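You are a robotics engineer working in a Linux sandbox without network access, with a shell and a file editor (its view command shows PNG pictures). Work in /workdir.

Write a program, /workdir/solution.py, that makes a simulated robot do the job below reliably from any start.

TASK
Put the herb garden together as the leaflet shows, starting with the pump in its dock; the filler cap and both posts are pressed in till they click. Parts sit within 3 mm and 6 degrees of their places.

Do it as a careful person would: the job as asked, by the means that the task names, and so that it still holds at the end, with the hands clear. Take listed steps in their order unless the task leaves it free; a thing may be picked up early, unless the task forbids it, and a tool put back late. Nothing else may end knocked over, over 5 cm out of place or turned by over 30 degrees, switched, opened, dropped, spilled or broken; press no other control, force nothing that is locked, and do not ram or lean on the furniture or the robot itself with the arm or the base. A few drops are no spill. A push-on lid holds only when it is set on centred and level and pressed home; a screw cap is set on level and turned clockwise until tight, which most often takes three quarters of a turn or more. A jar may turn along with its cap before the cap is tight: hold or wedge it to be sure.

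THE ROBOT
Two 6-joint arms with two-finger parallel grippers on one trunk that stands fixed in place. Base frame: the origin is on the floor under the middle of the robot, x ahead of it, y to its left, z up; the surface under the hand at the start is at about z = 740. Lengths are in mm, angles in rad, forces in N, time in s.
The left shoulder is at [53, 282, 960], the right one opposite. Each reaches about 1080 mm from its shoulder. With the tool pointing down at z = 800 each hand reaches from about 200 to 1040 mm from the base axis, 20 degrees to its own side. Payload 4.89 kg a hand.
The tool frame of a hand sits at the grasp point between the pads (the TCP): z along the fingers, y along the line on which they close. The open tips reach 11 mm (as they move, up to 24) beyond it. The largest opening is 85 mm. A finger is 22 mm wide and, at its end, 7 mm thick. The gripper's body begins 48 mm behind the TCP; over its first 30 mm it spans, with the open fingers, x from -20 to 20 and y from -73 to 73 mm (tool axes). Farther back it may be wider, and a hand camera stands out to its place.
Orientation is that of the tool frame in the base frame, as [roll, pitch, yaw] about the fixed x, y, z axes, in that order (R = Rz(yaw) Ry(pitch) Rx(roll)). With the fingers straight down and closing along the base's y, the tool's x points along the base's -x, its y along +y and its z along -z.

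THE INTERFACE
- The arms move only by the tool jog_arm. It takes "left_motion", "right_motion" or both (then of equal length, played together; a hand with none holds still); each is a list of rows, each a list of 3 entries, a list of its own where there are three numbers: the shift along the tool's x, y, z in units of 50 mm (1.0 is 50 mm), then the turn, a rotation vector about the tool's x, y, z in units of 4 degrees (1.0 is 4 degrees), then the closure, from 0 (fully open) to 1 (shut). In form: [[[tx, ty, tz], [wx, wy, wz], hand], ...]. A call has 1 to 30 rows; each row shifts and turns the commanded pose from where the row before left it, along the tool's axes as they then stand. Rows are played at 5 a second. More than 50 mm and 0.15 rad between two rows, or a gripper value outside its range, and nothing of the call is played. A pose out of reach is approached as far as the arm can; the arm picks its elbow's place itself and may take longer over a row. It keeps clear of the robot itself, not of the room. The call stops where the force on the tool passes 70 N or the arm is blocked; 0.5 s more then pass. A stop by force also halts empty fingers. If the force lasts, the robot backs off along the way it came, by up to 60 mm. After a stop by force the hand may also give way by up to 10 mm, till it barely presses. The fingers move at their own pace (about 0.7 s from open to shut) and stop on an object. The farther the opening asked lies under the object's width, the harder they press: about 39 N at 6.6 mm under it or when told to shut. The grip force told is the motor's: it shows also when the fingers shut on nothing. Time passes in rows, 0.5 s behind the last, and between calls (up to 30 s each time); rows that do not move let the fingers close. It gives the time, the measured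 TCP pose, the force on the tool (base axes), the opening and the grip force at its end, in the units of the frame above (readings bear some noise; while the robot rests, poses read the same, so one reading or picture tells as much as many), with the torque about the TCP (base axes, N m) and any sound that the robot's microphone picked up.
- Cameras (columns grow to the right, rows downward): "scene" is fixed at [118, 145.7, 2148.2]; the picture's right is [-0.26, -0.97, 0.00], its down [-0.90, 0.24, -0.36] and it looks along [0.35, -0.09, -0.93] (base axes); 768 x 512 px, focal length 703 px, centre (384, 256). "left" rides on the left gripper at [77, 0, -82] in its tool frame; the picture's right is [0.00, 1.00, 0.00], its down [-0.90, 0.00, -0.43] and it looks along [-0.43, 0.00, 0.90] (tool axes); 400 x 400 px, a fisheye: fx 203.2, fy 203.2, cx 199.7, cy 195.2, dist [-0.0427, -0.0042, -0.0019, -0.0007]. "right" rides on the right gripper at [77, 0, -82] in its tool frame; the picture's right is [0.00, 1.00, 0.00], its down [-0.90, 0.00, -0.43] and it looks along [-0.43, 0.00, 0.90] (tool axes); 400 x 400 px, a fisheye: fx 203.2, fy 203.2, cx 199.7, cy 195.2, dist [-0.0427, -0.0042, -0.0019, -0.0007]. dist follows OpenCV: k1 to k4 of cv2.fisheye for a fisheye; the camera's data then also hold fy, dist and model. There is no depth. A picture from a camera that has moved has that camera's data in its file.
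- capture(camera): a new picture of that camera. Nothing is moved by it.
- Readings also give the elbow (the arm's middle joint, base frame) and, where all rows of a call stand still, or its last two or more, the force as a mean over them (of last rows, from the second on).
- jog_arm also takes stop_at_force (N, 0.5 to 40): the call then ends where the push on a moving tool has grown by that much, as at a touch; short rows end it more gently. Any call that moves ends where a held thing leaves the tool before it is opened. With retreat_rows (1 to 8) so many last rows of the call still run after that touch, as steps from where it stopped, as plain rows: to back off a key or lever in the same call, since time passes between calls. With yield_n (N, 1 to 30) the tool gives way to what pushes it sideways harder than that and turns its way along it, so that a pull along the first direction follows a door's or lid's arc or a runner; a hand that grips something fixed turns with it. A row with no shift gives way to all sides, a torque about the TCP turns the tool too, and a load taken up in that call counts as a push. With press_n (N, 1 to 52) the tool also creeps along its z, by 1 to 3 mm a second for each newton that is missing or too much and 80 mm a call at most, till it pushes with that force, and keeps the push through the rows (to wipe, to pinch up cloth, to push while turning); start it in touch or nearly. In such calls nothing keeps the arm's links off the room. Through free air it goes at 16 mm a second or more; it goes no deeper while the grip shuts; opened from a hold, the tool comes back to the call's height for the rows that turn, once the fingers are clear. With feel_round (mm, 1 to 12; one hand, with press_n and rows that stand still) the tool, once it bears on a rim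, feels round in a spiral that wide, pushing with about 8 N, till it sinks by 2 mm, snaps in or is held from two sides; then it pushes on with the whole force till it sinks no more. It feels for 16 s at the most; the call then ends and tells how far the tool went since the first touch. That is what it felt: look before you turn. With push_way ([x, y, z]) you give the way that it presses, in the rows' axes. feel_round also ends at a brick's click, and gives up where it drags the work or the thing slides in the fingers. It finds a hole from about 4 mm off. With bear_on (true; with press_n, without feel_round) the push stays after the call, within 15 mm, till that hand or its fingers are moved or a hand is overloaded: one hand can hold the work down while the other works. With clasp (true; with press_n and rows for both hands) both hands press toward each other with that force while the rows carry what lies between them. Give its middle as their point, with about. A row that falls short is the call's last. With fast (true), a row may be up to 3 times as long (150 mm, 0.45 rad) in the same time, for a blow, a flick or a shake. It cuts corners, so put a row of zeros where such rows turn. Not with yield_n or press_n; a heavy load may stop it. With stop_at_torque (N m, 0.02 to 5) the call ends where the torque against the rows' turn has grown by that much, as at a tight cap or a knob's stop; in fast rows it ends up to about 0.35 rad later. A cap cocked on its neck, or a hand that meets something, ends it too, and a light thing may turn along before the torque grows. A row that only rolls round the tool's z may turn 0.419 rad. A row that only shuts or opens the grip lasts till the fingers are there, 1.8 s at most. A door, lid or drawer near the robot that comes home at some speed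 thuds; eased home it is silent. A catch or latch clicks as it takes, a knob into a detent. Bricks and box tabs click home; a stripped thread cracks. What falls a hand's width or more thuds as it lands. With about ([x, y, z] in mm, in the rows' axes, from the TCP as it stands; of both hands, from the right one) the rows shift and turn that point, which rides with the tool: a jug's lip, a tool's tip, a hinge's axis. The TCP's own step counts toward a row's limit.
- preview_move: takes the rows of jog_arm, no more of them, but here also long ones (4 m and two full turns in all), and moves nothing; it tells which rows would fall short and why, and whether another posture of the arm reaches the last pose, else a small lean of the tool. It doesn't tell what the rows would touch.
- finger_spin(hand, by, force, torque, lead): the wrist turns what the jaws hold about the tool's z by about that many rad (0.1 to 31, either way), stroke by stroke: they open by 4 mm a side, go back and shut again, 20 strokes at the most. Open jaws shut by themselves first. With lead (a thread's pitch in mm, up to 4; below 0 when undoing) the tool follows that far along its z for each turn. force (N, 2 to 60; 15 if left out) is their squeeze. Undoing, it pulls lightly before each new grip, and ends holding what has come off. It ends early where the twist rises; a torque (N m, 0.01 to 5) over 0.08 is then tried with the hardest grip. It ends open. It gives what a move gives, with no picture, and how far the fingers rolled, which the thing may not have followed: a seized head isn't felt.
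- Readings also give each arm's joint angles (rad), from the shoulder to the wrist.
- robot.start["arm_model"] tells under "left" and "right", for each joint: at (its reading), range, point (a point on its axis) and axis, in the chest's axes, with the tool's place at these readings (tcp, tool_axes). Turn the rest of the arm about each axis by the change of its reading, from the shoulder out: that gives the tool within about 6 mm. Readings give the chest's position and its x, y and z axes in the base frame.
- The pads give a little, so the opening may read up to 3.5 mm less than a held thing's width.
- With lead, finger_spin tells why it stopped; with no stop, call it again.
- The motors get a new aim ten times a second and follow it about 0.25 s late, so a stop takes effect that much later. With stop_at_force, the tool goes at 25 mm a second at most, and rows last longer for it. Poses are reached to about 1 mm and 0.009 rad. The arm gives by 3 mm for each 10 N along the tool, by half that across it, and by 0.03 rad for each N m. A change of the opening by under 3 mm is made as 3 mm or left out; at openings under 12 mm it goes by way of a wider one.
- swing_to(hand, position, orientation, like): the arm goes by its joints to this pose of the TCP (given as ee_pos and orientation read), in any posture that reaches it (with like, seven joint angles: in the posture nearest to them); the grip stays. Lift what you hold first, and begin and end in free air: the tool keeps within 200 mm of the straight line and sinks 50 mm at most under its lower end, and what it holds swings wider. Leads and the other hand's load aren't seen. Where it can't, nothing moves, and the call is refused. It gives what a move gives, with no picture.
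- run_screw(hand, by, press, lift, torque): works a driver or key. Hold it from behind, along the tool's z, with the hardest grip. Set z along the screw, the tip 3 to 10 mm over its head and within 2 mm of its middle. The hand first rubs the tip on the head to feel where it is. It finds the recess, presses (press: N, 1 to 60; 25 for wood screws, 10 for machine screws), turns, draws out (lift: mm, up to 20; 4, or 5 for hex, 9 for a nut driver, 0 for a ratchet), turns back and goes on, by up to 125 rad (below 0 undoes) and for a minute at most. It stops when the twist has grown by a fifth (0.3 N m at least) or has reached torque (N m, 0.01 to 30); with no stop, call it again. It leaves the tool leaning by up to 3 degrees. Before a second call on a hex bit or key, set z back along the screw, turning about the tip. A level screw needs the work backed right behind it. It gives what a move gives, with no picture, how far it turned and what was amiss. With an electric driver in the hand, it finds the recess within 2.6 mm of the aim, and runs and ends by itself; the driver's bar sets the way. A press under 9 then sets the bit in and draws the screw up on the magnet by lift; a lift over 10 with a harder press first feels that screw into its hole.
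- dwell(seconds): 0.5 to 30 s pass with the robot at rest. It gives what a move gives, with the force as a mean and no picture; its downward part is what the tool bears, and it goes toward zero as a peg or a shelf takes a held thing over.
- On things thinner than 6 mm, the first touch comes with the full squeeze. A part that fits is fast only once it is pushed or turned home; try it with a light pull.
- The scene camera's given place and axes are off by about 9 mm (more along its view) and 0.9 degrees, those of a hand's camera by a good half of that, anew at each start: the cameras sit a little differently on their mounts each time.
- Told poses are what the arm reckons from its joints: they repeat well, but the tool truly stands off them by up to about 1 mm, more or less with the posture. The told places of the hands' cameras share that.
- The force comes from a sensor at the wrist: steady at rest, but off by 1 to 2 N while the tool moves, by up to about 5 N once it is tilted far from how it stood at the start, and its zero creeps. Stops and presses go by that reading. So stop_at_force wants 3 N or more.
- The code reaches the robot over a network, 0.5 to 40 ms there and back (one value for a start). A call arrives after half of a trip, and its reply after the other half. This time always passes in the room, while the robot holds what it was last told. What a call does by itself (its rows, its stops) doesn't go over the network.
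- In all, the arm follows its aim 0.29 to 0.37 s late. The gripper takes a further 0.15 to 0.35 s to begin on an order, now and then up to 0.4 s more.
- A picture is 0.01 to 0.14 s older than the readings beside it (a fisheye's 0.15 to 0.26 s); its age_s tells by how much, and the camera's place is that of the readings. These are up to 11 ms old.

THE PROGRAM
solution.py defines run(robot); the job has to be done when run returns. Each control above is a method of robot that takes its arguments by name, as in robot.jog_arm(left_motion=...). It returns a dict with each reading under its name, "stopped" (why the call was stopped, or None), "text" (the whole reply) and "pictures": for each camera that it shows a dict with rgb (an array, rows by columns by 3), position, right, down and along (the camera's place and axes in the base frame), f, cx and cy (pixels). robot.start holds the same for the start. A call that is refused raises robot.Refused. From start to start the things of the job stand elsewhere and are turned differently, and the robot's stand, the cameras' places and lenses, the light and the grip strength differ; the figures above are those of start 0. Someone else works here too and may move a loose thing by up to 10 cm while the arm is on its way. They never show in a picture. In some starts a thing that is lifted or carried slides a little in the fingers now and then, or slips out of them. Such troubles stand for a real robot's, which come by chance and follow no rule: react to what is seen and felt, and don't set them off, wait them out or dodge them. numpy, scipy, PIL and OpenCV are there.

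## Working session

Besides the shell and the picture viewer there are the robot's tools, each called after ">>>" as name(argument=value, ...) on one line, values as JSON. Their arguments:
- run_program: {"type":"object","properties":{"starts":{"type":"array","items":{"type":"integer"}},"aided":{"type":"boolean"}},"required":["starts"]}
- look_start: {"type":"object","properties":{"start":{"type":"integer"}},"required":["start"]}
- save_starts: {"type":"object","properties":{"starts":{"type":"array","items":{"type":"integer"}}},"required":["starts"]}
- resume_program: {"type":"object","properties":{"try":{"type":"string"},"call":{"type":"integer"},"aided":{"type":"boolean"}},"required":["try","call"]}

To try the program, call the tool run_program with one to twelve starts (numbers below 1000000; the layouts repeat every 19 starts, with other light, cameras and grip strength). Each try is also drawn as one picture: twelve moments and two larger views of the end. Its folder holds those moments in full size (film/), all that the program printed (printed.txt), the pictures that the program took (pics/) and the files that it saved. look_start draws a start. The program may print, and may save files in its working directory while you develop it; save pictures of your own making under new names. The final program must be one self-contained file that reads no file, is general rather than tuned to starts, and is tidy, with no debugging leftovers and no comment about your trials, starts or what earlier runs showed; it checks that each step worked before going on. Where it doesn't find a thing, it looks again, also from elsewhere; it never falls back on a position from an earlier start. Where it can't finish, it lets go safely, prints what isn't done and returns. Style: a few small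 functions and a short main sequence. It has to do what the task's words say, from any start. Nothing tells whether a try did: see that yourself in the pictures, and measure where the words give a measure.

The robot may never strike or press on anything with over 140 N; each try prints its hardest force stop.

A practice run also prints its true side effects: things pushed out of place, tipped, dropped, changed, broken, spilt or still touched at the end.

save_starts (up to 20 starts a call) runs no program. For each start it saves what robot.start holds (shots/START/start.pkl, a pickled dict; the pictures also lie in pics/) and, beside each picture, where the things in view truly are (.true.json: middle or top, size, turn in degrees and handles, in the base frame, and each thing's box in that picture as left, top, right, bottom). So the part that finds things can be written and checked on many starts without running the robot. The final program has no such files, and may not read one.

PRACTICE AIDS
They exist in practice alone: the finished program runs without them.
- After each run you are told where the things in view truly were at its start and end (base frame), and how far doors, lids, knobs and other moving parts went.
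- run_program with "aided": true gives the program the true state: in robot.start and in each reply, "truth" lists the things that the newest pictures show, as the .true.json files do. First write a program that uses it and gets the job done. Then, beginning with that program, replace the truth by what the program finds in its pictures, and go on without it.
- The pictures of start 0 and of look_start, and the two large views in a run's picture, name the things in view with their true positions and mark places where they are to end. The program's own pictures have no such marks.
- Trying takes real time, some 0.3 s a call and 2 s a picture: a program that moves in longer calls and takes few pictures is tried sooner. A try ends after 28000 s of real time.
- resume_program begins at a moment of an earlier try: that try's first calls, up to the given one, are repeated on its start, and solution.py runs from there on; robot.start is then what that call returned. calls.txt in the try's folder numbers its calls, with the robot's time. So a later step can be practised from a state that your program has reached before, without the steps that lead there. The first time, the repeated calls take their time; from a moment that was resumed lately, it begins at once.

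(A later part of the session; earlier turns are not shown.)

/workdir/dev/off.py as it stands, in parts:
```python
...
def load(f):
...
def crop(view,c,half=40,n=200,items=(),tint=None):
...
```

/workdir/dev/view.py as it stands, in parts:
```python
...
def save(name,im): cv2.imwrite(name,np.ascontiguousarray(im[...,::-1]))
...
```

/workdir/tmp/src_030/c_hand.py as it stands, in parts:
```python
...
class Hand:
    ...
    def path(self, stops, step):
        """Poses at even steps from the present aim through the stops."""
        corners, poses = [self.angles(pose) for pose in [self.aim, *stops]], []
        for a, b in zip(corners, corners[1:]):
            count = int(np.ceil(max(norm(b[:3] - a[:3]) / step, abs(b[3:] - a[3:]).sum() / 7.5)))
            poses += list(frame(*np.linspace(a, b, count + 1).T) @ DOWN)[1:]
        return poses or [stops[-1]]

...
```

>>> run_program(starts=[718,720,721,722,723,724,725,726,727,728,729,730])

```text
start 718: the program ran to its end; ended at 1163 s after 432 calls; force stops 0; side effects: none; picture: runs/030_start718/film.png
truly, at the start (base frame, mm): water pump middle [618.0, 440.0, 769.0], turned 1.0 degrees; grow deck middle [750.0, 270.0, 760.0], turned 1.0 degrees; grow basket middle [658.0, -265.0, 768.0], turned 104.0 degrees; peat pellet middle [836.0, -497.0, 767.0], turned -7.0 degrees; sprout dome middle [644.0, -428.0, 761.0], turned -90.0 degrees; grow basket middle [729.0, -234.0, 768.0], turned 47.0 degrees; peat pellet middle [748.0, -312.0, 771.0], turned 155.0 degrees; sprout dome middle [724.0, -429.0, 761.0], turned -90.0 degrees; grow basket middle [809.0, -276.0, 768.0], turned -47.0 degrees; peat pellet middle [805.0, -341.0, 771.0], turned -90.0 degrees; sprout dome middle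 [804.0, -429.0, 761.0], turned -90.0 degrees; grow basket middle [887.0, -231.0, 768.0], turned 100.0 degrees; peat pellet middle [885.0, -342.0, 771.0], turned -90.0 degrees; sprout dome middle [884.0, -430.0, 761.0], turned -90.0 degrees; float stick middle [737.0, 442.0, 784.0], turned -119.0 degrees; light bar middle [748.0, 389.0, 752.0], turned 1.0 degrees
truly, at the end (base frame, mm): grow deck middle [796.0, -14.0, 816.0], turned -90.0 degrees; grow basket middle [817.0, 70.0, 801.0], turned 145.0 degrees; peat pellet middle [819.0, -42.0, 807.0], turned 143.0 degrees; sprout dome middle [818.0, 70.0, 833.0], turned -35.0 degrees; grow basket middle [817.0, 14.0, 801.0], turned 76.0 degrees; peat pellet middle [819.0, 68.0, 807.0], turned -154.0 degrees; sprout dome middle [817.0, 14.0, 833.0], turned 6.0 degrees; grow basket middle [819.0, -42.0, 801.0], turned -21.0 degrees; peat pellet middle [817.0, 13.0, 807.0], turned -40.0 degrees; sprout dome middle [819.0, -42.0, 833.0], turned 53.0 degrees; grow basket middle [818.0, -97.0, 801.0], turned 106.0 degrees; peat pellet middle [818.0, -97.0, 807.0], turned -30.0 degrees; sprout dome middle [818.0, -97.0, 833.0], turned 34.0 degrees; float stick middle [759.0, 86.0, 808.0], turned -150.0 degrees; light bar middle [817.0, -15.0, 971.0], turned -90.0 degrees; filler cap middle [760.0, -114.0, 819.0], turned -88.0 degrees
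Looking again, as the basket is not where it was.

start 720: the program ran to its end; ended at 1077 s after 408 calls; force stops 0; side effects: none; picture: runs/030_start720/film.png
truly, at the start (base frame, mm): water pump middle [627.0, 423.0, 769.0], turned 2.0 degrees; grow deck middle [762.0, 255.0, 760.0], turned 2.0 degrees; grow basket middle [635.0, -253.0, 768.0], turned -5.0 degrees; peat pellet middle [601.0, -364.0, 771.0], turned 172.0 degrees; sprout dome middle [639.0, -445.0, 761.0], turned -89.0 degrees; grow basket middle [716.0, -268.0, 768.0], turned -89.0 degrees; peat pellet middle [718.0, -356.0, 771.0], turned -89.0 degrees; sprout dome middle [719.0, -444.0, 761.0], turned -89.0 degrees; grow basket middle [796.0, -267.0, 768.0], turned -89.0 degrees; peat pellet middle [759.0, -381.0, 771.0], turned -177.0 degrees; sprout dome middle [802.0, -466.0, 761.0], turned -110.0 degrees; grow basket middle [885.0, -238.0, 768.0], turned 56.0 degrees; peat pellet middle [805.0, -392.0, 771.0], turned -34.0 degrees; sprout dome middle [883.0, -417.0, 761.0], turned -38.0 degrees; float stick middle [771.0, 444.0, 784.0], turned -7.0 degrees; light bar middle [759.0, 373.0, 752.0], turned 2.0 degrees
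truly, at the end (base frame, mm): grow deck middle [795.0, -13.0, 816.0], turned -90.0 degrees; grow basket middle [816.0, 70.0, 801.0], turned 35.0 degrees; peat pellet middle [816.0, 69.0, 807.0], turned -128.0 degrees; sprout dome middle [815.0, 70.0, 833.0], turned -9.0 degrees; grow basket middle [817.0, 15.0, 801.0], turned -38.0 degrees; peat pellet middle [816.0, 15.0, 807.0], turned -19.0 degrees; sprout dome middle [816.0, 15.0, 833.0], turned 8.0 degrees; grow basket middle [817.0, -41.0, 801.0], turned -149.0 degrees; peat pellet middle [817.0, -41.0, 807.0], turned -107.0 degrees; sprout dome middle [816.0, -41.0, 833.0], turned 79.0 degrees; grow basket middle [818.0, -97.0, 801.0], turned 126.0 degrees; peat pellet middle [820.0, -96.0, 807.0], turned 66.0 degrees; sprout dome middle [818.0, -97.0, 833.0], turned 116.0 degrees; float stick middle [759.0, 87.0, 808.0], turned -17.0 degrees; light bar middle [817.0, -13.0, 971.0], turned -89.0 degrees; filler cap middle [759.0, -113.0, 819.0], turned -88.0 degrees

start 721: the program ran to its end; ended at 1141 s after 420 calls; force stops 0; side effects: none; picture: runs/030_start721/film.png
truly, at the start (base frame, mm): water pump middle [620.0, 511.0, 769.0], turned -1.0 degrees; grow deck middle [749.0, 337.0, 760.0], turned -1.0 degrees; grow basket middle [611.0, -300.0, 768.0], turned 38.0 degrees; peat pellet middle [578.0, -229.0, 767.0], turned -55.0 degrees; sprout dome middle [640.0, -379.0, 761.0], turned -90.0 degrees; grow basket middle [713.0, -223.0, 768.0], turned -143.0 degrees; peat pellet middle [831.0, -278.0, 771.0], turned -7.0 degrees; sprout dome middle [764.0, -322.0, 761.0], turned 18.0 degrees; grow basket middle [786.0, -186.0, 768.0], turned 27.0 degrees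; peat pellet middle [859.0, -233.0, 771.0], turned 158.0 degrees; sprout dome middle [798.0, -389.0, 761.0], turned -87.0 degrees; grow basket middle [876.0, -171.0, 768.0], turned 22.0 degrees; peat pellet middle [880.0, -291.0, 771.0], turned -90.0 degrees; sprout dome middle [880.0, -379.0, 761.0], turned -90.0 degrees; float stick middle [760.0, 509.0, 784.0], turned -91.0 degrees; light bar middle [750.0, 456.0, 752.0], turned -1.0 degrees
truly, at the end (base frame, mm): grow deck middle [794.0, 36.0, 816.0], turned -90.0 degrees; grow basket middle [817.0, 121.0, 801.0], turned 88.0 degrees; peat pellet middle [816.0, 121.0, 807.0], turned -15.0 degrees; sprout dome middle [817.0, 121.0, 833.0], turned -19.0 degrees; grow basket middle [817.0, 64.0, 801.0], turned -103.0 degrees; peat pellet middle [817.0, 66.0, 807.0], turned 23.0 degrees; sprout dome middle [817.0, 64.0, 833.0], turned 82.0 degrees; grow basket middle [816.0, 8.0, 801.0], turned 57.0 degrees; peat pellet middle [817.0, 9.0, 807.0], turned -132.0 degrees; sprout dome middle [816.0, 8.0, 833.0], turned 85.0 degrees; grow basket middle [817.0, -48.0, 801.0], turned 33.0 degrees; peat pellet middle [816.0, -48.0, 807.0], turned -29.0 degrees; sprout dome middle [816.0, -48.0, 833.0], turned 38.0 degrees; float stick middle [759.0, 136.0, 808.0], turned -100.0 degrees; light bar middle [817.0, 35.0, 971.0], turned -90.0 degrees; filler cap middle [758.0, -64.0, 819.0], turned -150.0 degrees

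start 722: the program ran to its end; ended at 1033 s after 395 calls; force stops 0; side effects: none; picture: runs/030_start722/film.png
truly, at the start (base frame, mm): water pump middle [564.0, 415.0, 769.0], turned 3.0 degrees; grow deck middle [702.0, 249.0, 760.0], turned 3.0 degrees; grow basket middle [571.0, -220.0, 768.0], turned 114.0 degrees; peat pellet middle [597.0, -336.0, 771.0], turned -92.0 degrees; sprout dome middle [594.0, -424.0, 761.0], turned -92.0 degrees; grow basket middle [680.0, -250.0, 768.0], turned -92.0 degrees; peat pellet middle [677.0, -338.0, 771.0], turned -92.0 degrees; sprout dome middle [674.0, -426.0, 761.0], turned -92.0 degrees; grow basket middle [753.0, -270.0, 768.0], turned 92.0 degrees; peat pellet middle [727.0, -351.0, 771.0], turned 152.0 degrees; sprout dome middle [754.0, -429.0, 761.0], turned -92.0 degrees; grow basket middle [818.0, -232.0, 768.0], turned -51.0 degrees; peat pellet middle [841.0, -372.0, 771.0], turned -104.0 degrees; sprout dome middle [837.0, -448.0, 761.0], turned -111.0 degrees; float stick middle [704.0, 421.0, 784.0], turned -87.0 degrees; light bar middle [697.0, 368.0, 752.0], turned 3.0 degrees
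truly, at the end (base frame, mm): grow deck middle [745.0, -13.0, 816.0], turned -90.0 degrees; grow basket middle [768.0, 70.0, 801.0], turned 144.0 degrees; peat pellet middle [767.0, 70.0, 807.0], turned -31.0 degrees; sprout dome middle [768.0, 70.0, 833.0], turned -9.0 degrees; grow basket middle [767.0, 15.0, 801.0], turned -32.0 degrees; peat pellet middle [767.0, 14.0, 807.0], turned -32.0 degrees; sprout dome middle [767.0, 14.0, 833.0], turned 41.0 degrees; grow basket middle [768.0, -41.0, 801.0], turned 32.0 degrees; peat pellet middle [769.0, -41.0, 807.0], turned -138.0 degrees; sprout dome middle [767.0, -41.0, 833.0], turned 177.0 degrees; grow basket middle [768.0, -97.0, 801.0], turned 28.0 degrees; peat pellet middle [769.0, -97.0, 807.0], turned -13.0 degrees; sprout dome middle [768.0, -97.0, 833.0], turned 27.0 degrees; float stick middle [709.0, 86.0, 808.0], turned -100.0 degrees; light bar middle [767.0, -14.0, 971.0], turned -90.0 degrees; filler cap middle [710.0, -114.0, 819.0], turned -167.0 degrees

start 723: the program ran to its end; ended at 1446 s after 498 calls; force stops 0; side effects: none; picture: runs/030_start723/film.png
truly, at the start (base frame, mm): water pump middle [684.0, 446.0, 769.0], turned -2.0 degrees; grow deck middle [809.0, 271.0, 760.0], turned -2.0 degrees; grow basket middle [707.0, -240.0, 768.0], turned -44.0 degrees; peat pellet middle [660.0, -361.0, 771.0], turned 46.0 degrees; sprout dome middle [663.0, -428.0, 761.0], turned -18.0 degrees; grow basket middle [777.0, -254.0, 768.0], turned -93.0 degrees; peat pellet middle [807.0, -328.0, 771.0], turned 50.0 degrees; sprout dome middle [767.0, -430.0, 761.0], turned -93.0 degrees; grow basket middle [856.0, -258.0, 768.0], turned -93.0 degrees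; peat pellet middle [852.0, -346.0, 771.0], turned -93.0 degrees; sprout dome middle [834.0, -432.0, 761.0], turned -171.0 degrees; grow basket middle [927.0, -244.0, 768.0], turned 73.0 degrees; peat pellet middle [902.0, -353.0, 771.0], turned -95.0 degrees; sprout dome middle [926.0, -439.0, 761.0], turned -93.0 degrees; float stick middle [856.0, 442.0, 784.0], turned -6.0 degrees; light bar middle [812.0, 390.0, 752.0], turned -2.0 degrees
truly, at the end (base frame, mm): grow deck middle [845.0, -14.0, 816.0], turned -90.0 degrees; grow basket middle [867.0, 70.0, 801.0], turned -3.0 degrees; peat pellet middle [868.0, 70.0, 807.0], turned 106.0 degrees; sprout dome middle [867.0, 70.0, 833.0], turned 32.0 degrees; grow basket middle [867.0, 14.0, 801.0], turned -43.0 degrees; peat pellet middle [866.0, 15.0, 807.0], turned 110.0 degrees; sprout dome middle [866.0, 14.0, 833.0], turned -14.0 degrees; grow basket middle [867.0, -42.0, 801.0], turned -43.0 degrees; peat pellet middle [866.0, -42.0, 807.0], turned -40.0 degrees; sprout dome middle [867.0, -42.0, 833.0], turned -60.0 degrees; grow basket middle [867.0, -97.0, 801.0], turned 124.0 degrees; peat pellet middle [867.0, -98.0, 807.0], turned -25.0 degrees; sprout dome middle [867.0, -97.0, 833.0], turned 40.0 degrees; float stick middle [808.0, 87.0, 808.0], turned -17.0 degrees; light bar middle [867.0, -14.0, 971.0], turned -90.0 degrees; filler cap middle [810.0, -114.0, 819.0], turned 180.0 degrees
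Looking again, as the light bar slipped out of the fingers.
Looking again, as no hand could bring the light bar to its seat.

start 724: the program ran to its end; ended at 1251 s after 447 calls; force stops 0; side effects: none; picture: runs/030_start724/film.png
truly, at the start (base frame, mm): water pump middle [717.0, 367.0, 769.0], turned 1.0 degrees; grow deck middle [851.0, 198.0, 760.0], turned 1.0 degrees; grow basket middle [724.0, -273.0, 768.0], turned 58.0 degrees; peat pellet middle [790.0, -376.0, 771.0], turned -108.0 degrees; sprout dome middle [740.0, -445.0, 761.0], turned 127.0 degrees; grow basket middle [835.0, -289.0, 768.0], turned -90.0 degrees; peat pellet middle [912.0, -335.0, 771.0], turned -104.0 degrees; sprout dome middle [843.0, -491.0, 761.0], turned 156.0 degrees; grow basket middle [920.0, -261.0, 768.0], turned 106.0 degrees; peat pellet middle [881.0, -405.0, 771.0], turned 139.0 degrees; sprout dome middle [914.0, -466.0, 761.0], turned -90.0 degrees; grow basket middle [995.0, -290.0, 768.0], turned -90.0 degrees; peat pellet middle [970.0, -392.0, 771.0], turned -96.0 degrees; sprout dome middle [994.0, -466.0, 761.0], turned -90.0 degrees; float stick middle [857.0, 370.0, 784.0], turned -89.0 degrees; light bar middle [848.0, 317.0, 752.0], turned 1.0 degrees
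truly, at the end (base frame, mm): grow deck middle [895.0, -62.0, 816.0], turned -90.0 degrees; grow basket middle [916.0, 22.0, 801.0], turned 98.0 degrees; peat pellet middle [916.0, 22.0, 807.0], turned -60.0 degrees; sprout dome middle [916.0, 22.0, 833.0], turned -171.0 degrees; grow basket middle [916.0, -35.0, 801.0], turned -39.0 degrees; peat pellet middle [916.0, -92.0, 807.0], turned -65.0 degrees; sprout dome middle [916.0, -35.0, 833.0], turned -106.0 degrees; grow basket middle [917.0, -91.0, 801.0], turned 76.0 degrees; peat pellet middle [915.0, -35.0, 807.0], turned -171.0 degrees; sprout dome middle [917.0, -91.0, 833.0], turned 2.0 degrees; grow basket middle [916.0, -145.0, 801.0], turned -40.0 degrees; peat pellet middle [916.0, -146.0, 807.0], turned -48.0 degrees; sprout dome middle [916.0, -146.0, 833.0], turned 0.0 degrees; float stick middle [859.0, 37.0, 808.0], turned -110.0 degrees; light bar middle [917.0, -62.0, 971.0], turned -90.0 degrees; filler cap middle [859.0, -162.0, 819.0], turned -78.0 degrees

start 725: the program ran to its end; ended at 1425 s after 500 calls; force stops 0; side effects: none; picture: runs/030_start725/film.png
truly, at the start (base frame, mm): water pump middle [555.0, 526.0, 769.0], turned -1.0 degrees; grow deck middle [683.0, 352.0, 760.0], turned -1.0 degrees; grow basket middle [592.0, -199.0, 768.0], turned -108.0 degrees; peat pellet middle [556.0, -273.0, 771.0], turned -159.0 degrees; sprout dome middle [625.0, -268.0, 761.0], turned -164.0 degrees; grow basket middle [661.0, -191.0, 768.0], turned 130.0 degrees; peat pellet middle [690.0, -257.0, 771.0], turned -70.0 degrees; sprout dome middle [665.0, -339.0, 761.0], turned -86.0 degrees; grow basket middle [801.0, -190.0, 768.0], turned -1.0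 degrees; peat pellet middle [740.0, -272.0, 771.0], turned -176.0 degrees; sprout dome middle [756.0, -359.0, 761.0], turned -68.0 degrees; grow basket middle [812.0, -121.0, 768.0], turned 94.0 degrees; peat pellet middle [820.0, -241.0, 771.0], turned -86.0 degrees; sprout dome middle [825.0, -329.0, 761.0], turned -86.0 degrees; float stick middle [722.0, 516.0, 784.0], turned -89.0 degrees; light bar middle [684.0, 471.0, 752.0], turned -1.0 degrees
truly, at the end (base frame, mm): grow deck middle [744.0, 87.0, 816.0], turned -90.0 degrees; grow basket middle [767.0, 170.0, 801.0], turned -77.0 degrees; peat pellet middle [766.0, 169.0, 807.0], turned -105.0 degrees; sprout dome middle [767.0, 169.0, 833.0], turned -94.0 degrees; grow basket middle [767.0, 115.0, 801.0], turned -169.0 degrees; peat pellet middle [768.0, 114.0, 807.0], turned 1.0 degrees; sprout dome middle [767.0, 115.0, 833.0], turned 50.0 degrees; grow basket middle [766.0, 58.0, 801.0], turned 98.0 degrees; peat pellet middle [767.0, 58.0, 807.0], turned -87.0 degrees; sprout dome middle [766.0, 58.0, 833.0], turned 95.0 degrees; grow basket middle [766.0, 2.0, 801.0], turned 106.0 degrees; peat pellet middle [766.0, 3.0, 807.0], turned -20.0 degrees; sprout dome middle [765.0, 1.0, 833.0], turned -38.0 degrees; float stick middle [709.0, 187.0, 808.0], turned -110.0 degrees; light bar middle [767.0, 86.0, 971.0], turned -90.0 degrees; filler cap middle [708.0, -13.0, 819.0], turned -168.0 degrees
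Looking again, as the deck slipped out of the fingers.
Looking again, as the dome slipped out of the fingers.

start 726: the program ran to its end; ended at 1040 s after 408 calls; force stops 0; side effects: none; picture: runs/030_start726/film.png
truly, at the start (base frame, mm): water pump middle [605.0, 340.0, 769.0], turned 4.0 degrees; grow deck middle [745.0, 177.0, 760.0], turned 4.0 degrees; grow basket middle [624.0, -392.0, 768.0], turned -118.0 degrees; peat pellet middle [659.0, -468.0, 771.0], turned 79.0 degrees; sprout dome middle [640.0, -529.0, 761.0], turned -90.0 degrees; grow basket middle [735.0, -329.0, 768.0], turned -81.0 degrees; peat pellet middle [756.0, -463.0, 771.0], turned 173.0 degrees; sprout dome middle [720.0, -529.0, 761.0], turned -90.0 degrees; grow basket middle [800.0, -353.0, 768.0], turned -90.0 degrees; peat pellet middle [824.0, -440.0, 771.0], turned -143.0 degrees; sprout dome middle [800.0, -529.0, 761.0], turned -90.0 degrees; grow basket middle [864.0, -319.0, 768.0], turned -165.0 degrees; peat pellet middle [882.0, -415.0, 771.0], turned -27.0 degrees; sprout dome middle [880.0, -529.0, 761.0], turned -90.0 degrees; float stick middle [770.0, 356.0, 784.0], turned -113.0 degrees; light bar middle [738.0, 296.0, 752.0], turned 4.0 degrees
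truly, at the end (base frame, mm): grow deck middle [795.0, -113.0, 816.0], turned -90.0 degrees; grow basket middle [817.0, -29.0, 801.0], turned -67.0 degrees; peat pellet middle [817.0, -29.0, 807.0], turned 150.0 degrees; sprout dome middle [816.0, -29.0, 833.0], turned -5.0 degrees; grow basket middle [818.0, -85.0, 801.0], turned 19.0 degrees; peat pellet middle [819.0, -86.0, 807.0], turned -116.0 degrees; sprout dome middle [818.0, -85.0, 833.0], turned 14.0 degrees; grow basket middle [818.0, -142.0, 801.0], turned -39.0 degrees; peat pellet middle [818.0, -142.0, 807.0], turned -72.0 degrees; sprout dome middle [818.0, -141.0, 833.0], turned 162.0 degrees; grow basket middle [818.0, -197.0, 801.0], turned -65.0 degrees; peat pellet middle [818.0, -198.0, 807.0], turned 43.0 degrees; sprout dome middle [818.0, -198.0, 833.0], turned 40.0 degrees; float stick middle [758.0, -13.0, 808.0], turned -132.0 degrees; light bar middle [817.0, -114.0, 971.0], turned -90.0 degrees; filler cap middle [760.0, -213.0, 819.0], turned 164.0 degrees

start 727: the program ran to its end; ended at 1326 s after 474 calls; force stops 0; side effects: none; picture: runs/030_start727/film.png
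truly, at the start (base frame, mm): water pump middle [710.0, 372.0, 769.0], turned 5.0 degrees; grow deck middle [855.0, 213.0, 760.0], turned 5.0 degrees; grow basket middle [725.0, -356.0, 768.0], turned -27.0 degrees; peat pellet middle [753.0, -432.0, 771.0], turned -81.0 degrees; sprout dome middle [741.0, -500.0, 761.0], turned -84.0 degrees; grow basket middle [814.0, -293.0, 768.0], turned -62.0 degrees; peat pellet middle [811.0, -403.0, 771.0], turned -84.0 degrees; sprout dome middle [820.0, -491.0, 761.0], turned -84.0 degrees; grow basket middle [881.0, -307.0, 768.0], turned -84.0 degrees; peat pellet middle [856.0, -369.0, 771.0], turned -93.0 degrees; sprout dome middle [888.0, -477.0, 761.0], turned -119.0 degrees; grow basket middle [960.0, -299.0, 768.0], turned -84.0 degrees; peat pellet middle [939.0, -359.0, 771.0], turned -43.0 degrees; sprout dome middle [971.0, -453.0, 761.0], turned -150.0 degrees; float stick middle [875.0, 386.0, 784.0], turned -151.0 degrees; light bar middle [844.0, 331.0, 752.0], turned 5.0 degrees
truly, at the end (base frame, mm): grow deck middle [895.0, -63.0, 816.0], turned -90.0 degrees; grow basket middle [918.0, 21.0, 801.0], turned 23.0 degrees; peat pellet middle [919.0, 22.0, 807.0], turned -33.0 degrees; sprout dome middle [918.0, 22.0, 833.0], turned -14.0 degrees; grow basket middle [917.0, -36.0, 801.0], turned -12.0 degrees; peat pellet middle [918.0, -35.0, 807.0], turned -51.0 degrees; sprout dome middle [916.0, -36.0, 833.0], turned -16.0 degrees; grow basket middle [918.0, -92.0, 801.0], turned -73.0 degrees; peat pellet middle [917.0, -92.0, 807.0], turned -41.0 degrees; sprout dome middle [918.0, -93.0, 833.0], turned -17.0 degrees; grow basket middle [917.0, -147.0, 801.0], turned -53.0 degrees; peat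 pellet middle [917.0, -147.0, 807.0], turned 7.0 degrees; sprout dome middle [917.0, -148.0, 833.0], turned -27.0 degrees; float stick middle [860.0, 37.0, 808.0], turned 179.0 degrees; light bar middle [917.0, -63.0, 971.0], turned -90.0 degrees; filler cap middle [859.0, -163.0, 819.0], turned -74.0 degrees
Looking again, as the dome is not where it was.

start 728: the program ran to its end; ended at 1350 s after 477 calls; force stops 0; side effects: none; picture: runs/030_start728/film.png
truly, at the start (base frame, mm): water pump middle [724.0, 414.0, 769.0], turned 5.0 degrees; grow deck middle [868.0, 253.0, 760.0], turned 5.0 degrees; grow basket middle [738.0, -264.0, 768.0], turned 132.0 degrees; peat pellet middle [711.0, -334.0, 771.0], turned 153.0 degrees; sprout dome middle [726.0, -449.0, 761.0], turned 143.0 degrees; grow basket middle [813.0, -270.0, 768.0], turned -86.0 degrees; peat pellet middle [820.0, -357.0, 771.0], turned -86.0 degrees; sprout dome middle [827.0, -445.0, 761.0], turned -86.0 degrees; grow basket middle [893.0, -263.0, 768.0], turned -86.0 degrees; peat pellet middle [867.0, -332.0, 771.0], turned -64.0 degrees; sprout dome middle [907.0, -439.0, 761.0], turned -86.0 degrees; grow basket middle [972.0, -245.0, 768.0], turned -40.0 degrees; peat pellet middle [931.0, -382.0, 771.0], turned -118.0 degrees; sprout dome middle [987.0, -433.0, 761.0], turned -86.0 degrees; float stick middle [864.0, 425.0, 784.0], turned -85.0 degrees; light bar middle [858.0, 372.0, 752.0], turned 5.0 degrees
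truly, at the end (base frame, mm): grow deck middle [895.0, -13.0, 816.0], turned -90.0 degrees; grow basket middle [917.0, 72.0, 801.0], turned 152.0 degrees; peat pellet middle [916.0, 73.0, 807.0], turned -166.0 degrees; sprout dome middle [916.0, 71.0, 833.0], turned -169.0 degrees; grow basket middle [917.0, 15.0, 801.0], turned -35.0 degrees; peat pellet middle [917.0, 15.0, 807.0], turned -45.0 degrees; sprout dome middle [917.0, 15.0, 833.0], turned -29.0 degrees; grow basket middle [917.0, -41.0, 801.0], turned -78.0 degrees; peat pellet middle [915.0, -42.0, 807.0], turned -24.0 degrees; sprout dome middle [916.0, -41.0, 833.0], turned 27.0 degrees; grow basket middle [918.0, -97.0, 801.0], turned 1.0 degrees; peat pellet middle [918.0, -98.0, 807.0], turned -49.0 degrees; sprout dome middle [917.0, -97.0, 833.0], turned 11.0 degrees; float stick middle [859.0, 86.0, 808.0], turned -110.0 degrees; light bar middle [917.0, -14.0, 971.0], turned -90.0 degrees; filler cap middle [859.0, -113.0, 819.0], turned -65.0 degrees
Looking again, as the basket is not where it was.

start 729: the program ran to its end; ended at 1064 s after 404 calls; force stops 0; side effects: none; picture: runs/030_start729/film.png
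truly, at the start (base frame, mm): water pump middle [612.0, 311.0, 769.0], turned 9.0 degrees; grow deck middle [766.0, 160.0, 760.0], turned 9.0 degrees; grow basket middle [608.0, -319.0, 768.0], turned 114.0 degrees; peat pellet middle [632.0, -390.0, 771.0], turned 40.0 degrees; sprout dome middle [640.0, -529.0, 761.0], turned -90.0 degrees; grow basket middle [714.0, -347.0, 768.0], turned -138.0 degrees; peat pellet middle [750.0, -440.0, 771.0], turned -159.0 degrees; sprout dome middle [720.0, -529.0, 761.0], turned -90.0 degrees; grow basket middle [800.0, -375.0, 768.0], turned -73.0 degrees; peat pellet middle [835.0, -476.0, 771.0], turned 107.0 degrees; sprout dome middle [800.0, -529.0, 761.0], turned -90.0 degrees; grow basket middle [895.0, -348.0, 768.0], turned -15.0 degrees; peat pellet middle [889.0, -471.0, 771.0], turned 27.0 degrees; sprout dome middle [880.0, -529.0, 761.0], turned -90.0 degrees; float stick middle [777.0, 329.0, 784.0], turned -77.0 degrees; light bar middle [748.0, 277.0, 752.0], turned 9.0 degrees
truly, at the end (base frame, mm): grow deck middle [795.0, -114.0, 816.0], turned -90.0 degrees; grow basket middle [818.0, -30.0, 801.0], turned 164.0 degrees; peat pellet middle [817.0, -30.0, 807.0], turned 99.0 degrees; sprout dome middle [817.0, -31.0, 833.0], turned -14.0 degrees; grow basket middle [817.0, -87.0, 801.0], turned -67.0 degrees; peat pellet middle [818.0, -86.0, 807.0], turned -98.0 degrees; sprout dome middle [817.0, -87.0, 833.0], turned 10.0 degrees; grow basket middle [817.0, -142.0, 801.0], turned -133.0 degrees; peat pellet middle [817.0, -142.0, 807.0], turned 157.0 degrees; sprout dome middle [816.0, -142.0, 833.0], turned -94.0 degrees; grow basket middle [818.0, -198.0, 801.0], turned 46.0 degrees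; peat pellet middle [818.0, -200.0, 807.0], turned 107.0 degrees; sprout dome middle [817.0, -198.0, 833.0], turned 49.0 degrees; float stick middle [760.0, -13.0, 808.0], turned -118.0 degrees; light bar middle [818.0, -115.0, 971.0], turned -90.0 degrees; filler cap middle [759.0, -214.0, 819.0], turned -49.0 degrees

start 730: the program ran to its end; ended at 1429 s after 497 calls; force stops 0; side effects: none; picture: runs/030_start730/film.png
truly, at the start (base frame, mm): water pump middle [680.0, 424.0, 769.0], turned 0.0 degrees; grow deck middle [810.0, 252.0, 760.0], turned 0.0 degrees; grow basket middle [697.0, -234.0, 768.0], turned 114.0 degrees; peat pellet middle [625.0, -275.0, 767.0], turned -102.0 degrees; sprout dome middle [688.0, -402.0, 761.0], turned 99.0 degrees; grow basket middle [780.0, -220.0, 768.0], turned 165.0 degrees; peat pellet middle [784.0, -361.0, 771.0], turned -139.0 degrees; sprout dome middle [778.0, -448.0, 761.0], turned -6.0 degrees; grow basket middle [850.0, -253.0, 768.0], turned -90.0 degrees; peat pellet middle [885.0, -311.0, 771.0], turned 18.0 degrees; sprout dome middle [853.0, -414.0, 761.0], turned -18.0 degrees; grow basket middle [930.0, -253.0, 768.0], turned -90.0 degrees; peat pellet middle [939.0, -303.0, 771.0], turned 103.0 degrees; sprout dome middle [944.0, -417.0, 761.0], turned 116.0 degrees; float stick middle [820.0, 424.0, 784.0], turned -90.0 degrees; light bar middle [810.0, 371.0, 752.0], turned 0.0 degrees
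truly, at the end (base frame, mm): grow deck middle [845.0, -14.0, 816.0], turned -90.0 degrees; grow basket middle [866.0, 69.0, 801.0], turned 145.0 degrees; peat pellet middle [865.0, 70.0, 807.0], turned -63.0 degrees; sprout dome middle [866.0, 69.0, 833.0], turned 157.0 degrees; grow basket middle [867.0, 14.0, 801.0], turned 175.0 degrees; peat pellet middle [867.0, 15.0, 807.0], turned -80.0 degrees; sprout dome middle [866.0, 14.0, 833.0], turned 105.0 degrees; grow basket middle [867.0, -43.0, 801.0], turned -40.0 degrees; peat pellet middle [866.0, -42.0, 807.0], turned 57.0 degrees; sprout dome middle [867.0, -42.0, 833.0], turned 55.0 degrees; grow basket middle [867.0, -97.0, 801.0], turned 10.0 degrees; peat pellet middle [867.0, -97.0, 807.0], turned 154.0 degrees; sprout dome middle [867.0, -97.0, 833.0], turned -135.0 degrees; float stick middle [809.0, 86.0, 808.0], turned -100.0 degrees; light bar middle [866.0, -15.0, 971.0], turned -90.0 degrees; filler cap middle [808.0, -114.0, 819.0], turned -171.0 degrees
Looking again, as the dome slipped out of the fingers.
```

```bash
cd /workdir; python - <<'Q'
from PIL import Image,ImageDraw
import glob,os,json
runs=sorted(glob.glob('runs/030_start*'))
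W=Image.new('RGB',(1600,1200)); E=Image.new('RGB',(1600,1200))
for i,R in enumerate(runs):
    pics=sorted((p for p in glob.glob(R+'/pics/*.png') if not os.path.basename(p).startswith('000')),key=lambda p:int(os.path.basename(p).split('_')[0]))
    sc=[k for k,p in enumerate(pics) if 'scene' in p]
    p=pics[sc[1]-1]
    im=Image.open(p).convert('RGB').crop((110,40,290,220)).resize((400,400),Image.LANCZOS); ImageDraw.Draw(im).text((5,5),R[-3:]+' '+os.path.basename(p),fill='red'); W.paste(im,(400*(i%4),400*(i//4)))
    import numpy as np
    p=pics[sc[-1]]; j=json.load(open(p[:-4]+'.json')); c=json.load(open(pics[sc[-1]-1][:-4]+'.json'))
    cam=np.array(c['position']); al=np.array(c['along']); 
    im=Image.open(p).convert('RGB'); a=np.asarray(im).astype(int); g=(a[...,1]-(a[...,0]+a[...,2])/2>25)
    import cv2
    n,l,st,ce=cv2.connectedComponentsWithStats(cv2.dilate(g.astype(np.uint8),np.ones((3,3)))); k=1+st[1:,4].argmax(); x,y=ce[k]
    im=im.crop((int(x-125),int(y-135),int(x+125),int(y+115))).resize((400,400),Image.LANCZOS); ImageDraw.Draw(im).text((5,5),R[-3:],fill='yellow'); E.paste(im,(400*(i%4),400*(i//4)))
W.save('tmp/pumps030.png'); E.save('tmp/ends030.png')
Q
```

```text
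(no output)
```

View /workdir/tmp/pumps030.png

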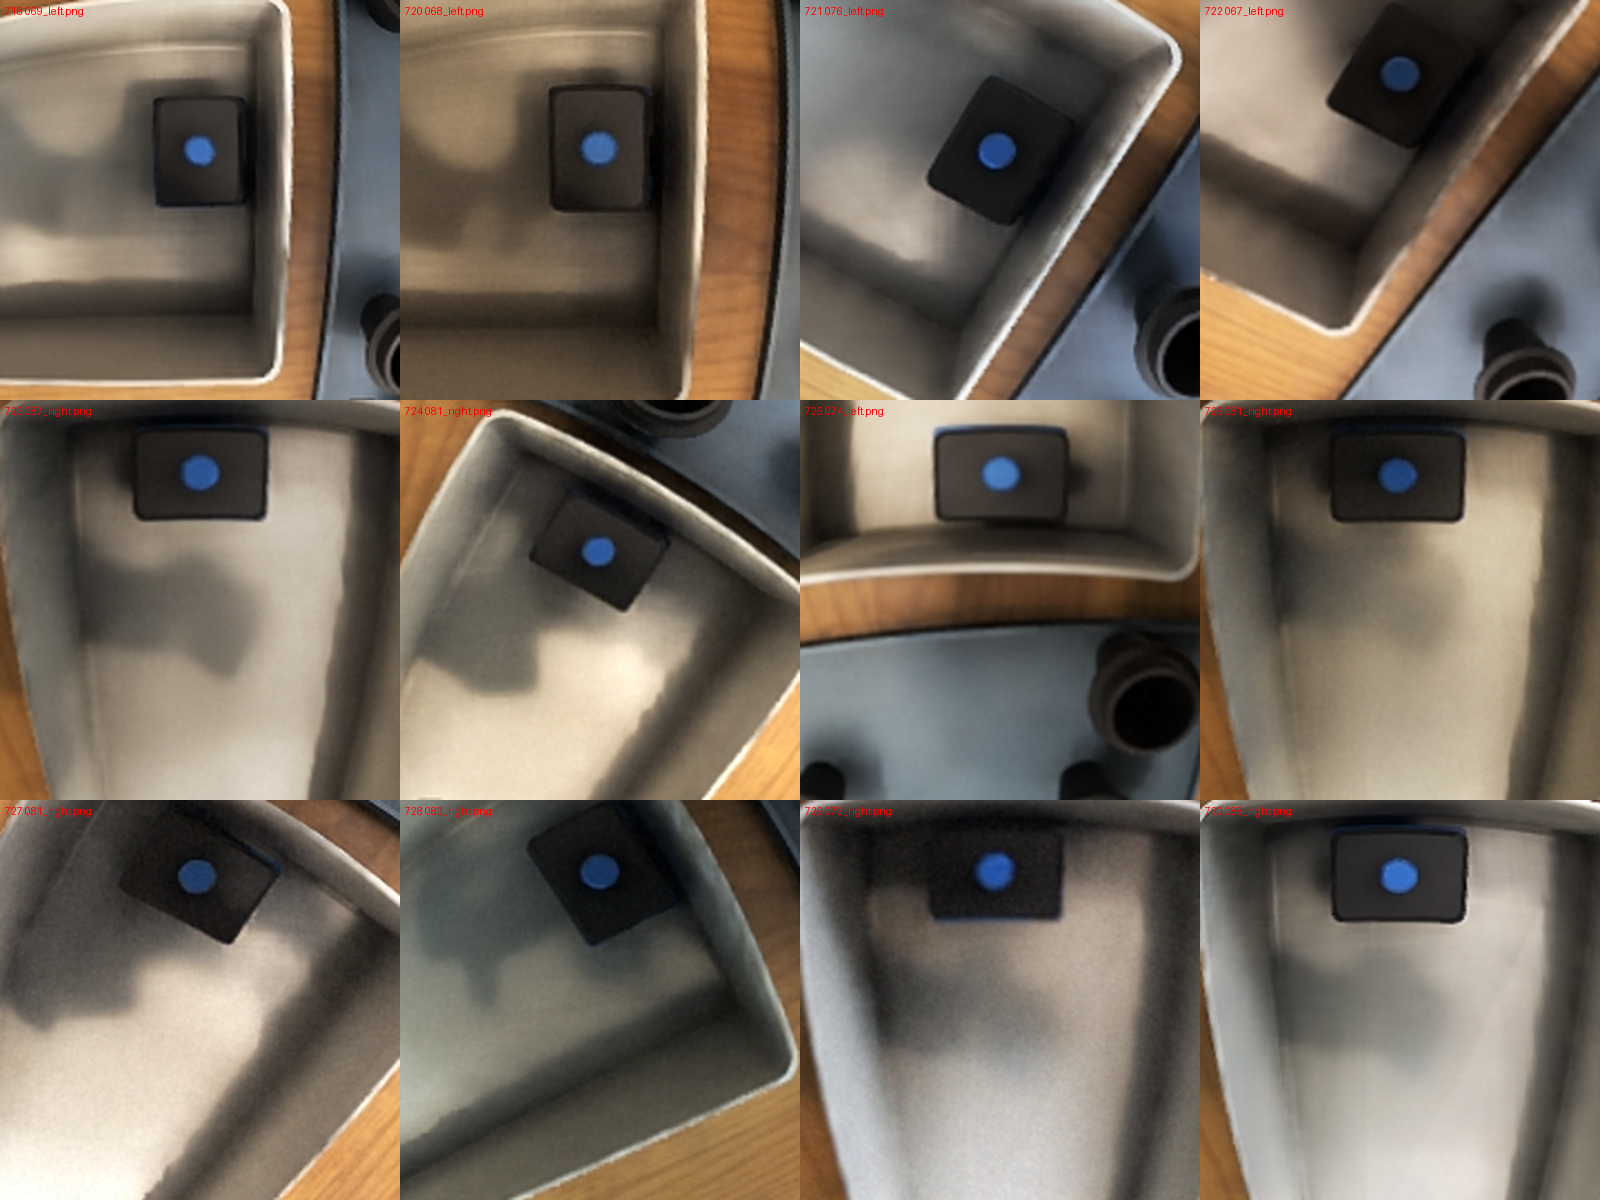

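View /workdir/tmp/ends030.png

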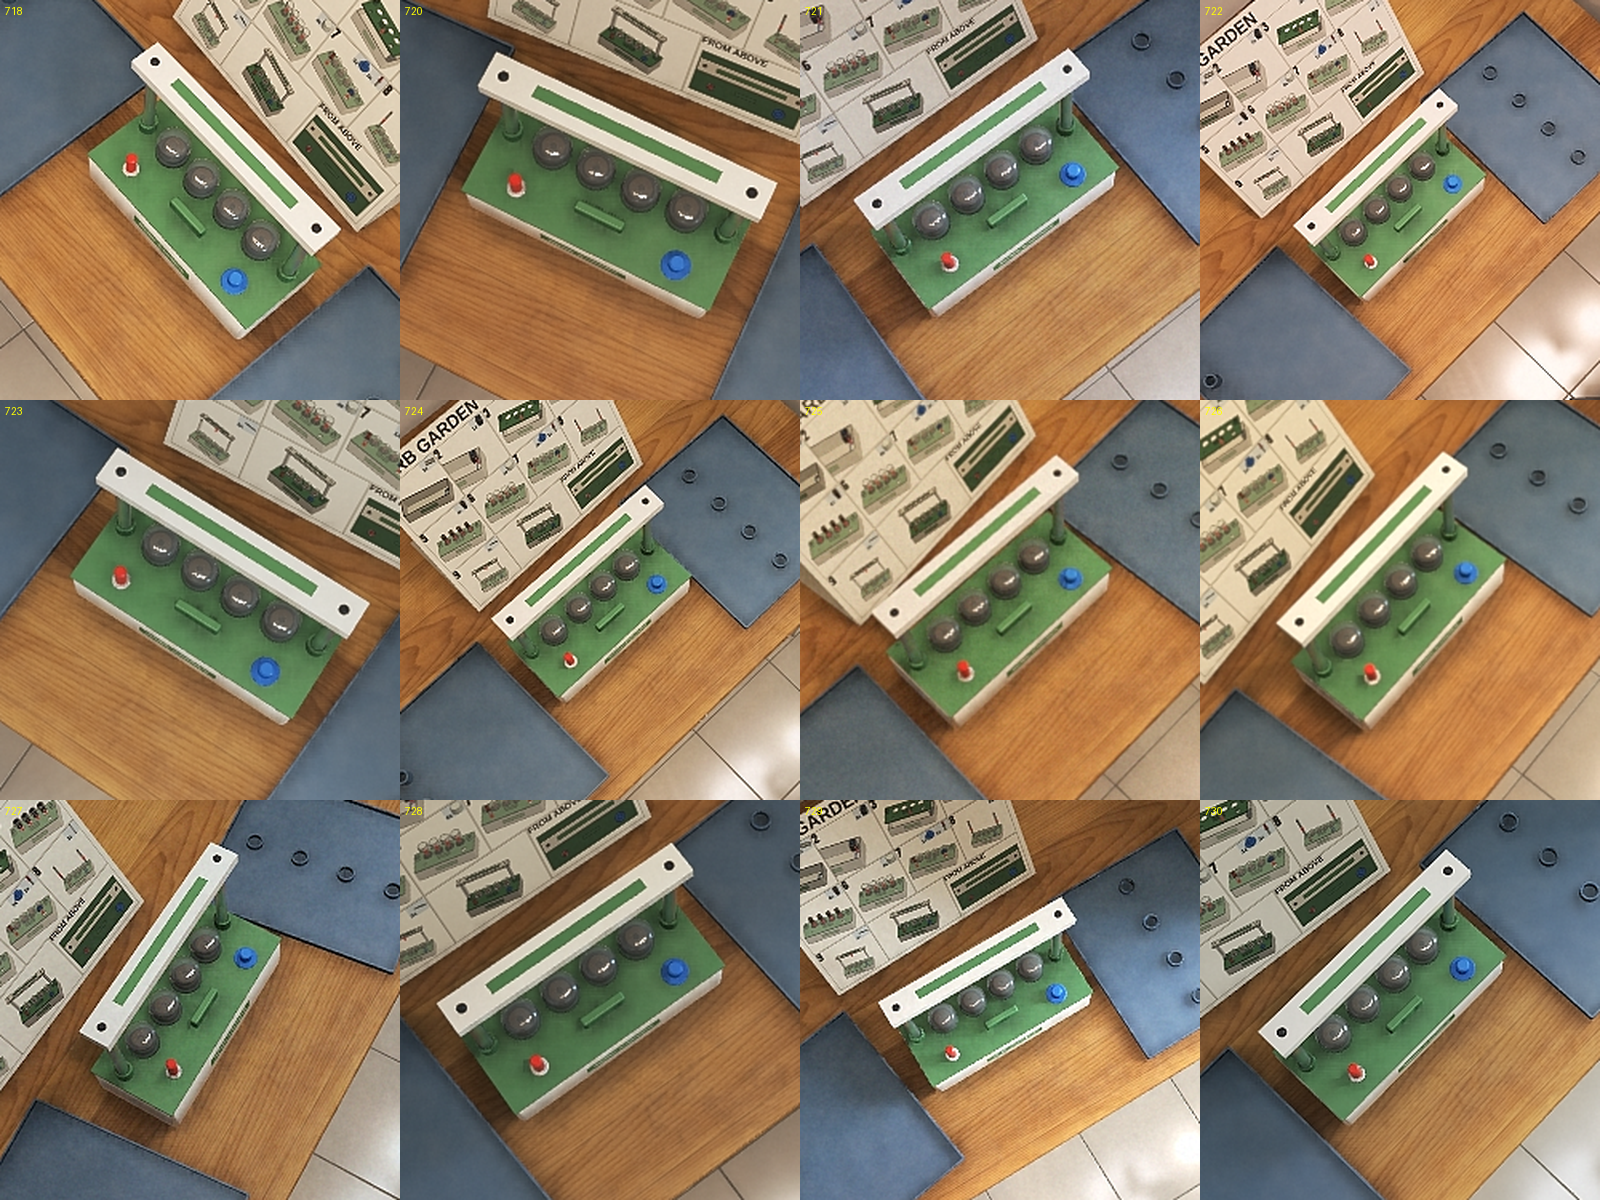

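```bash
cd /workdir && cmp solution.py runs/030_start730/solution.py && echo "same as the one run"; grep -n -E "open\(|pickle|truth|import os|_say|TODO|start [0-9]" solution.py; grep -n "print(" solution.py
```

```text
same as the one run
1464:            print(f'Looking again, as {trouble}.')
1472:        print(f'Not done: the {step.kind.name} is not in its place.')
```

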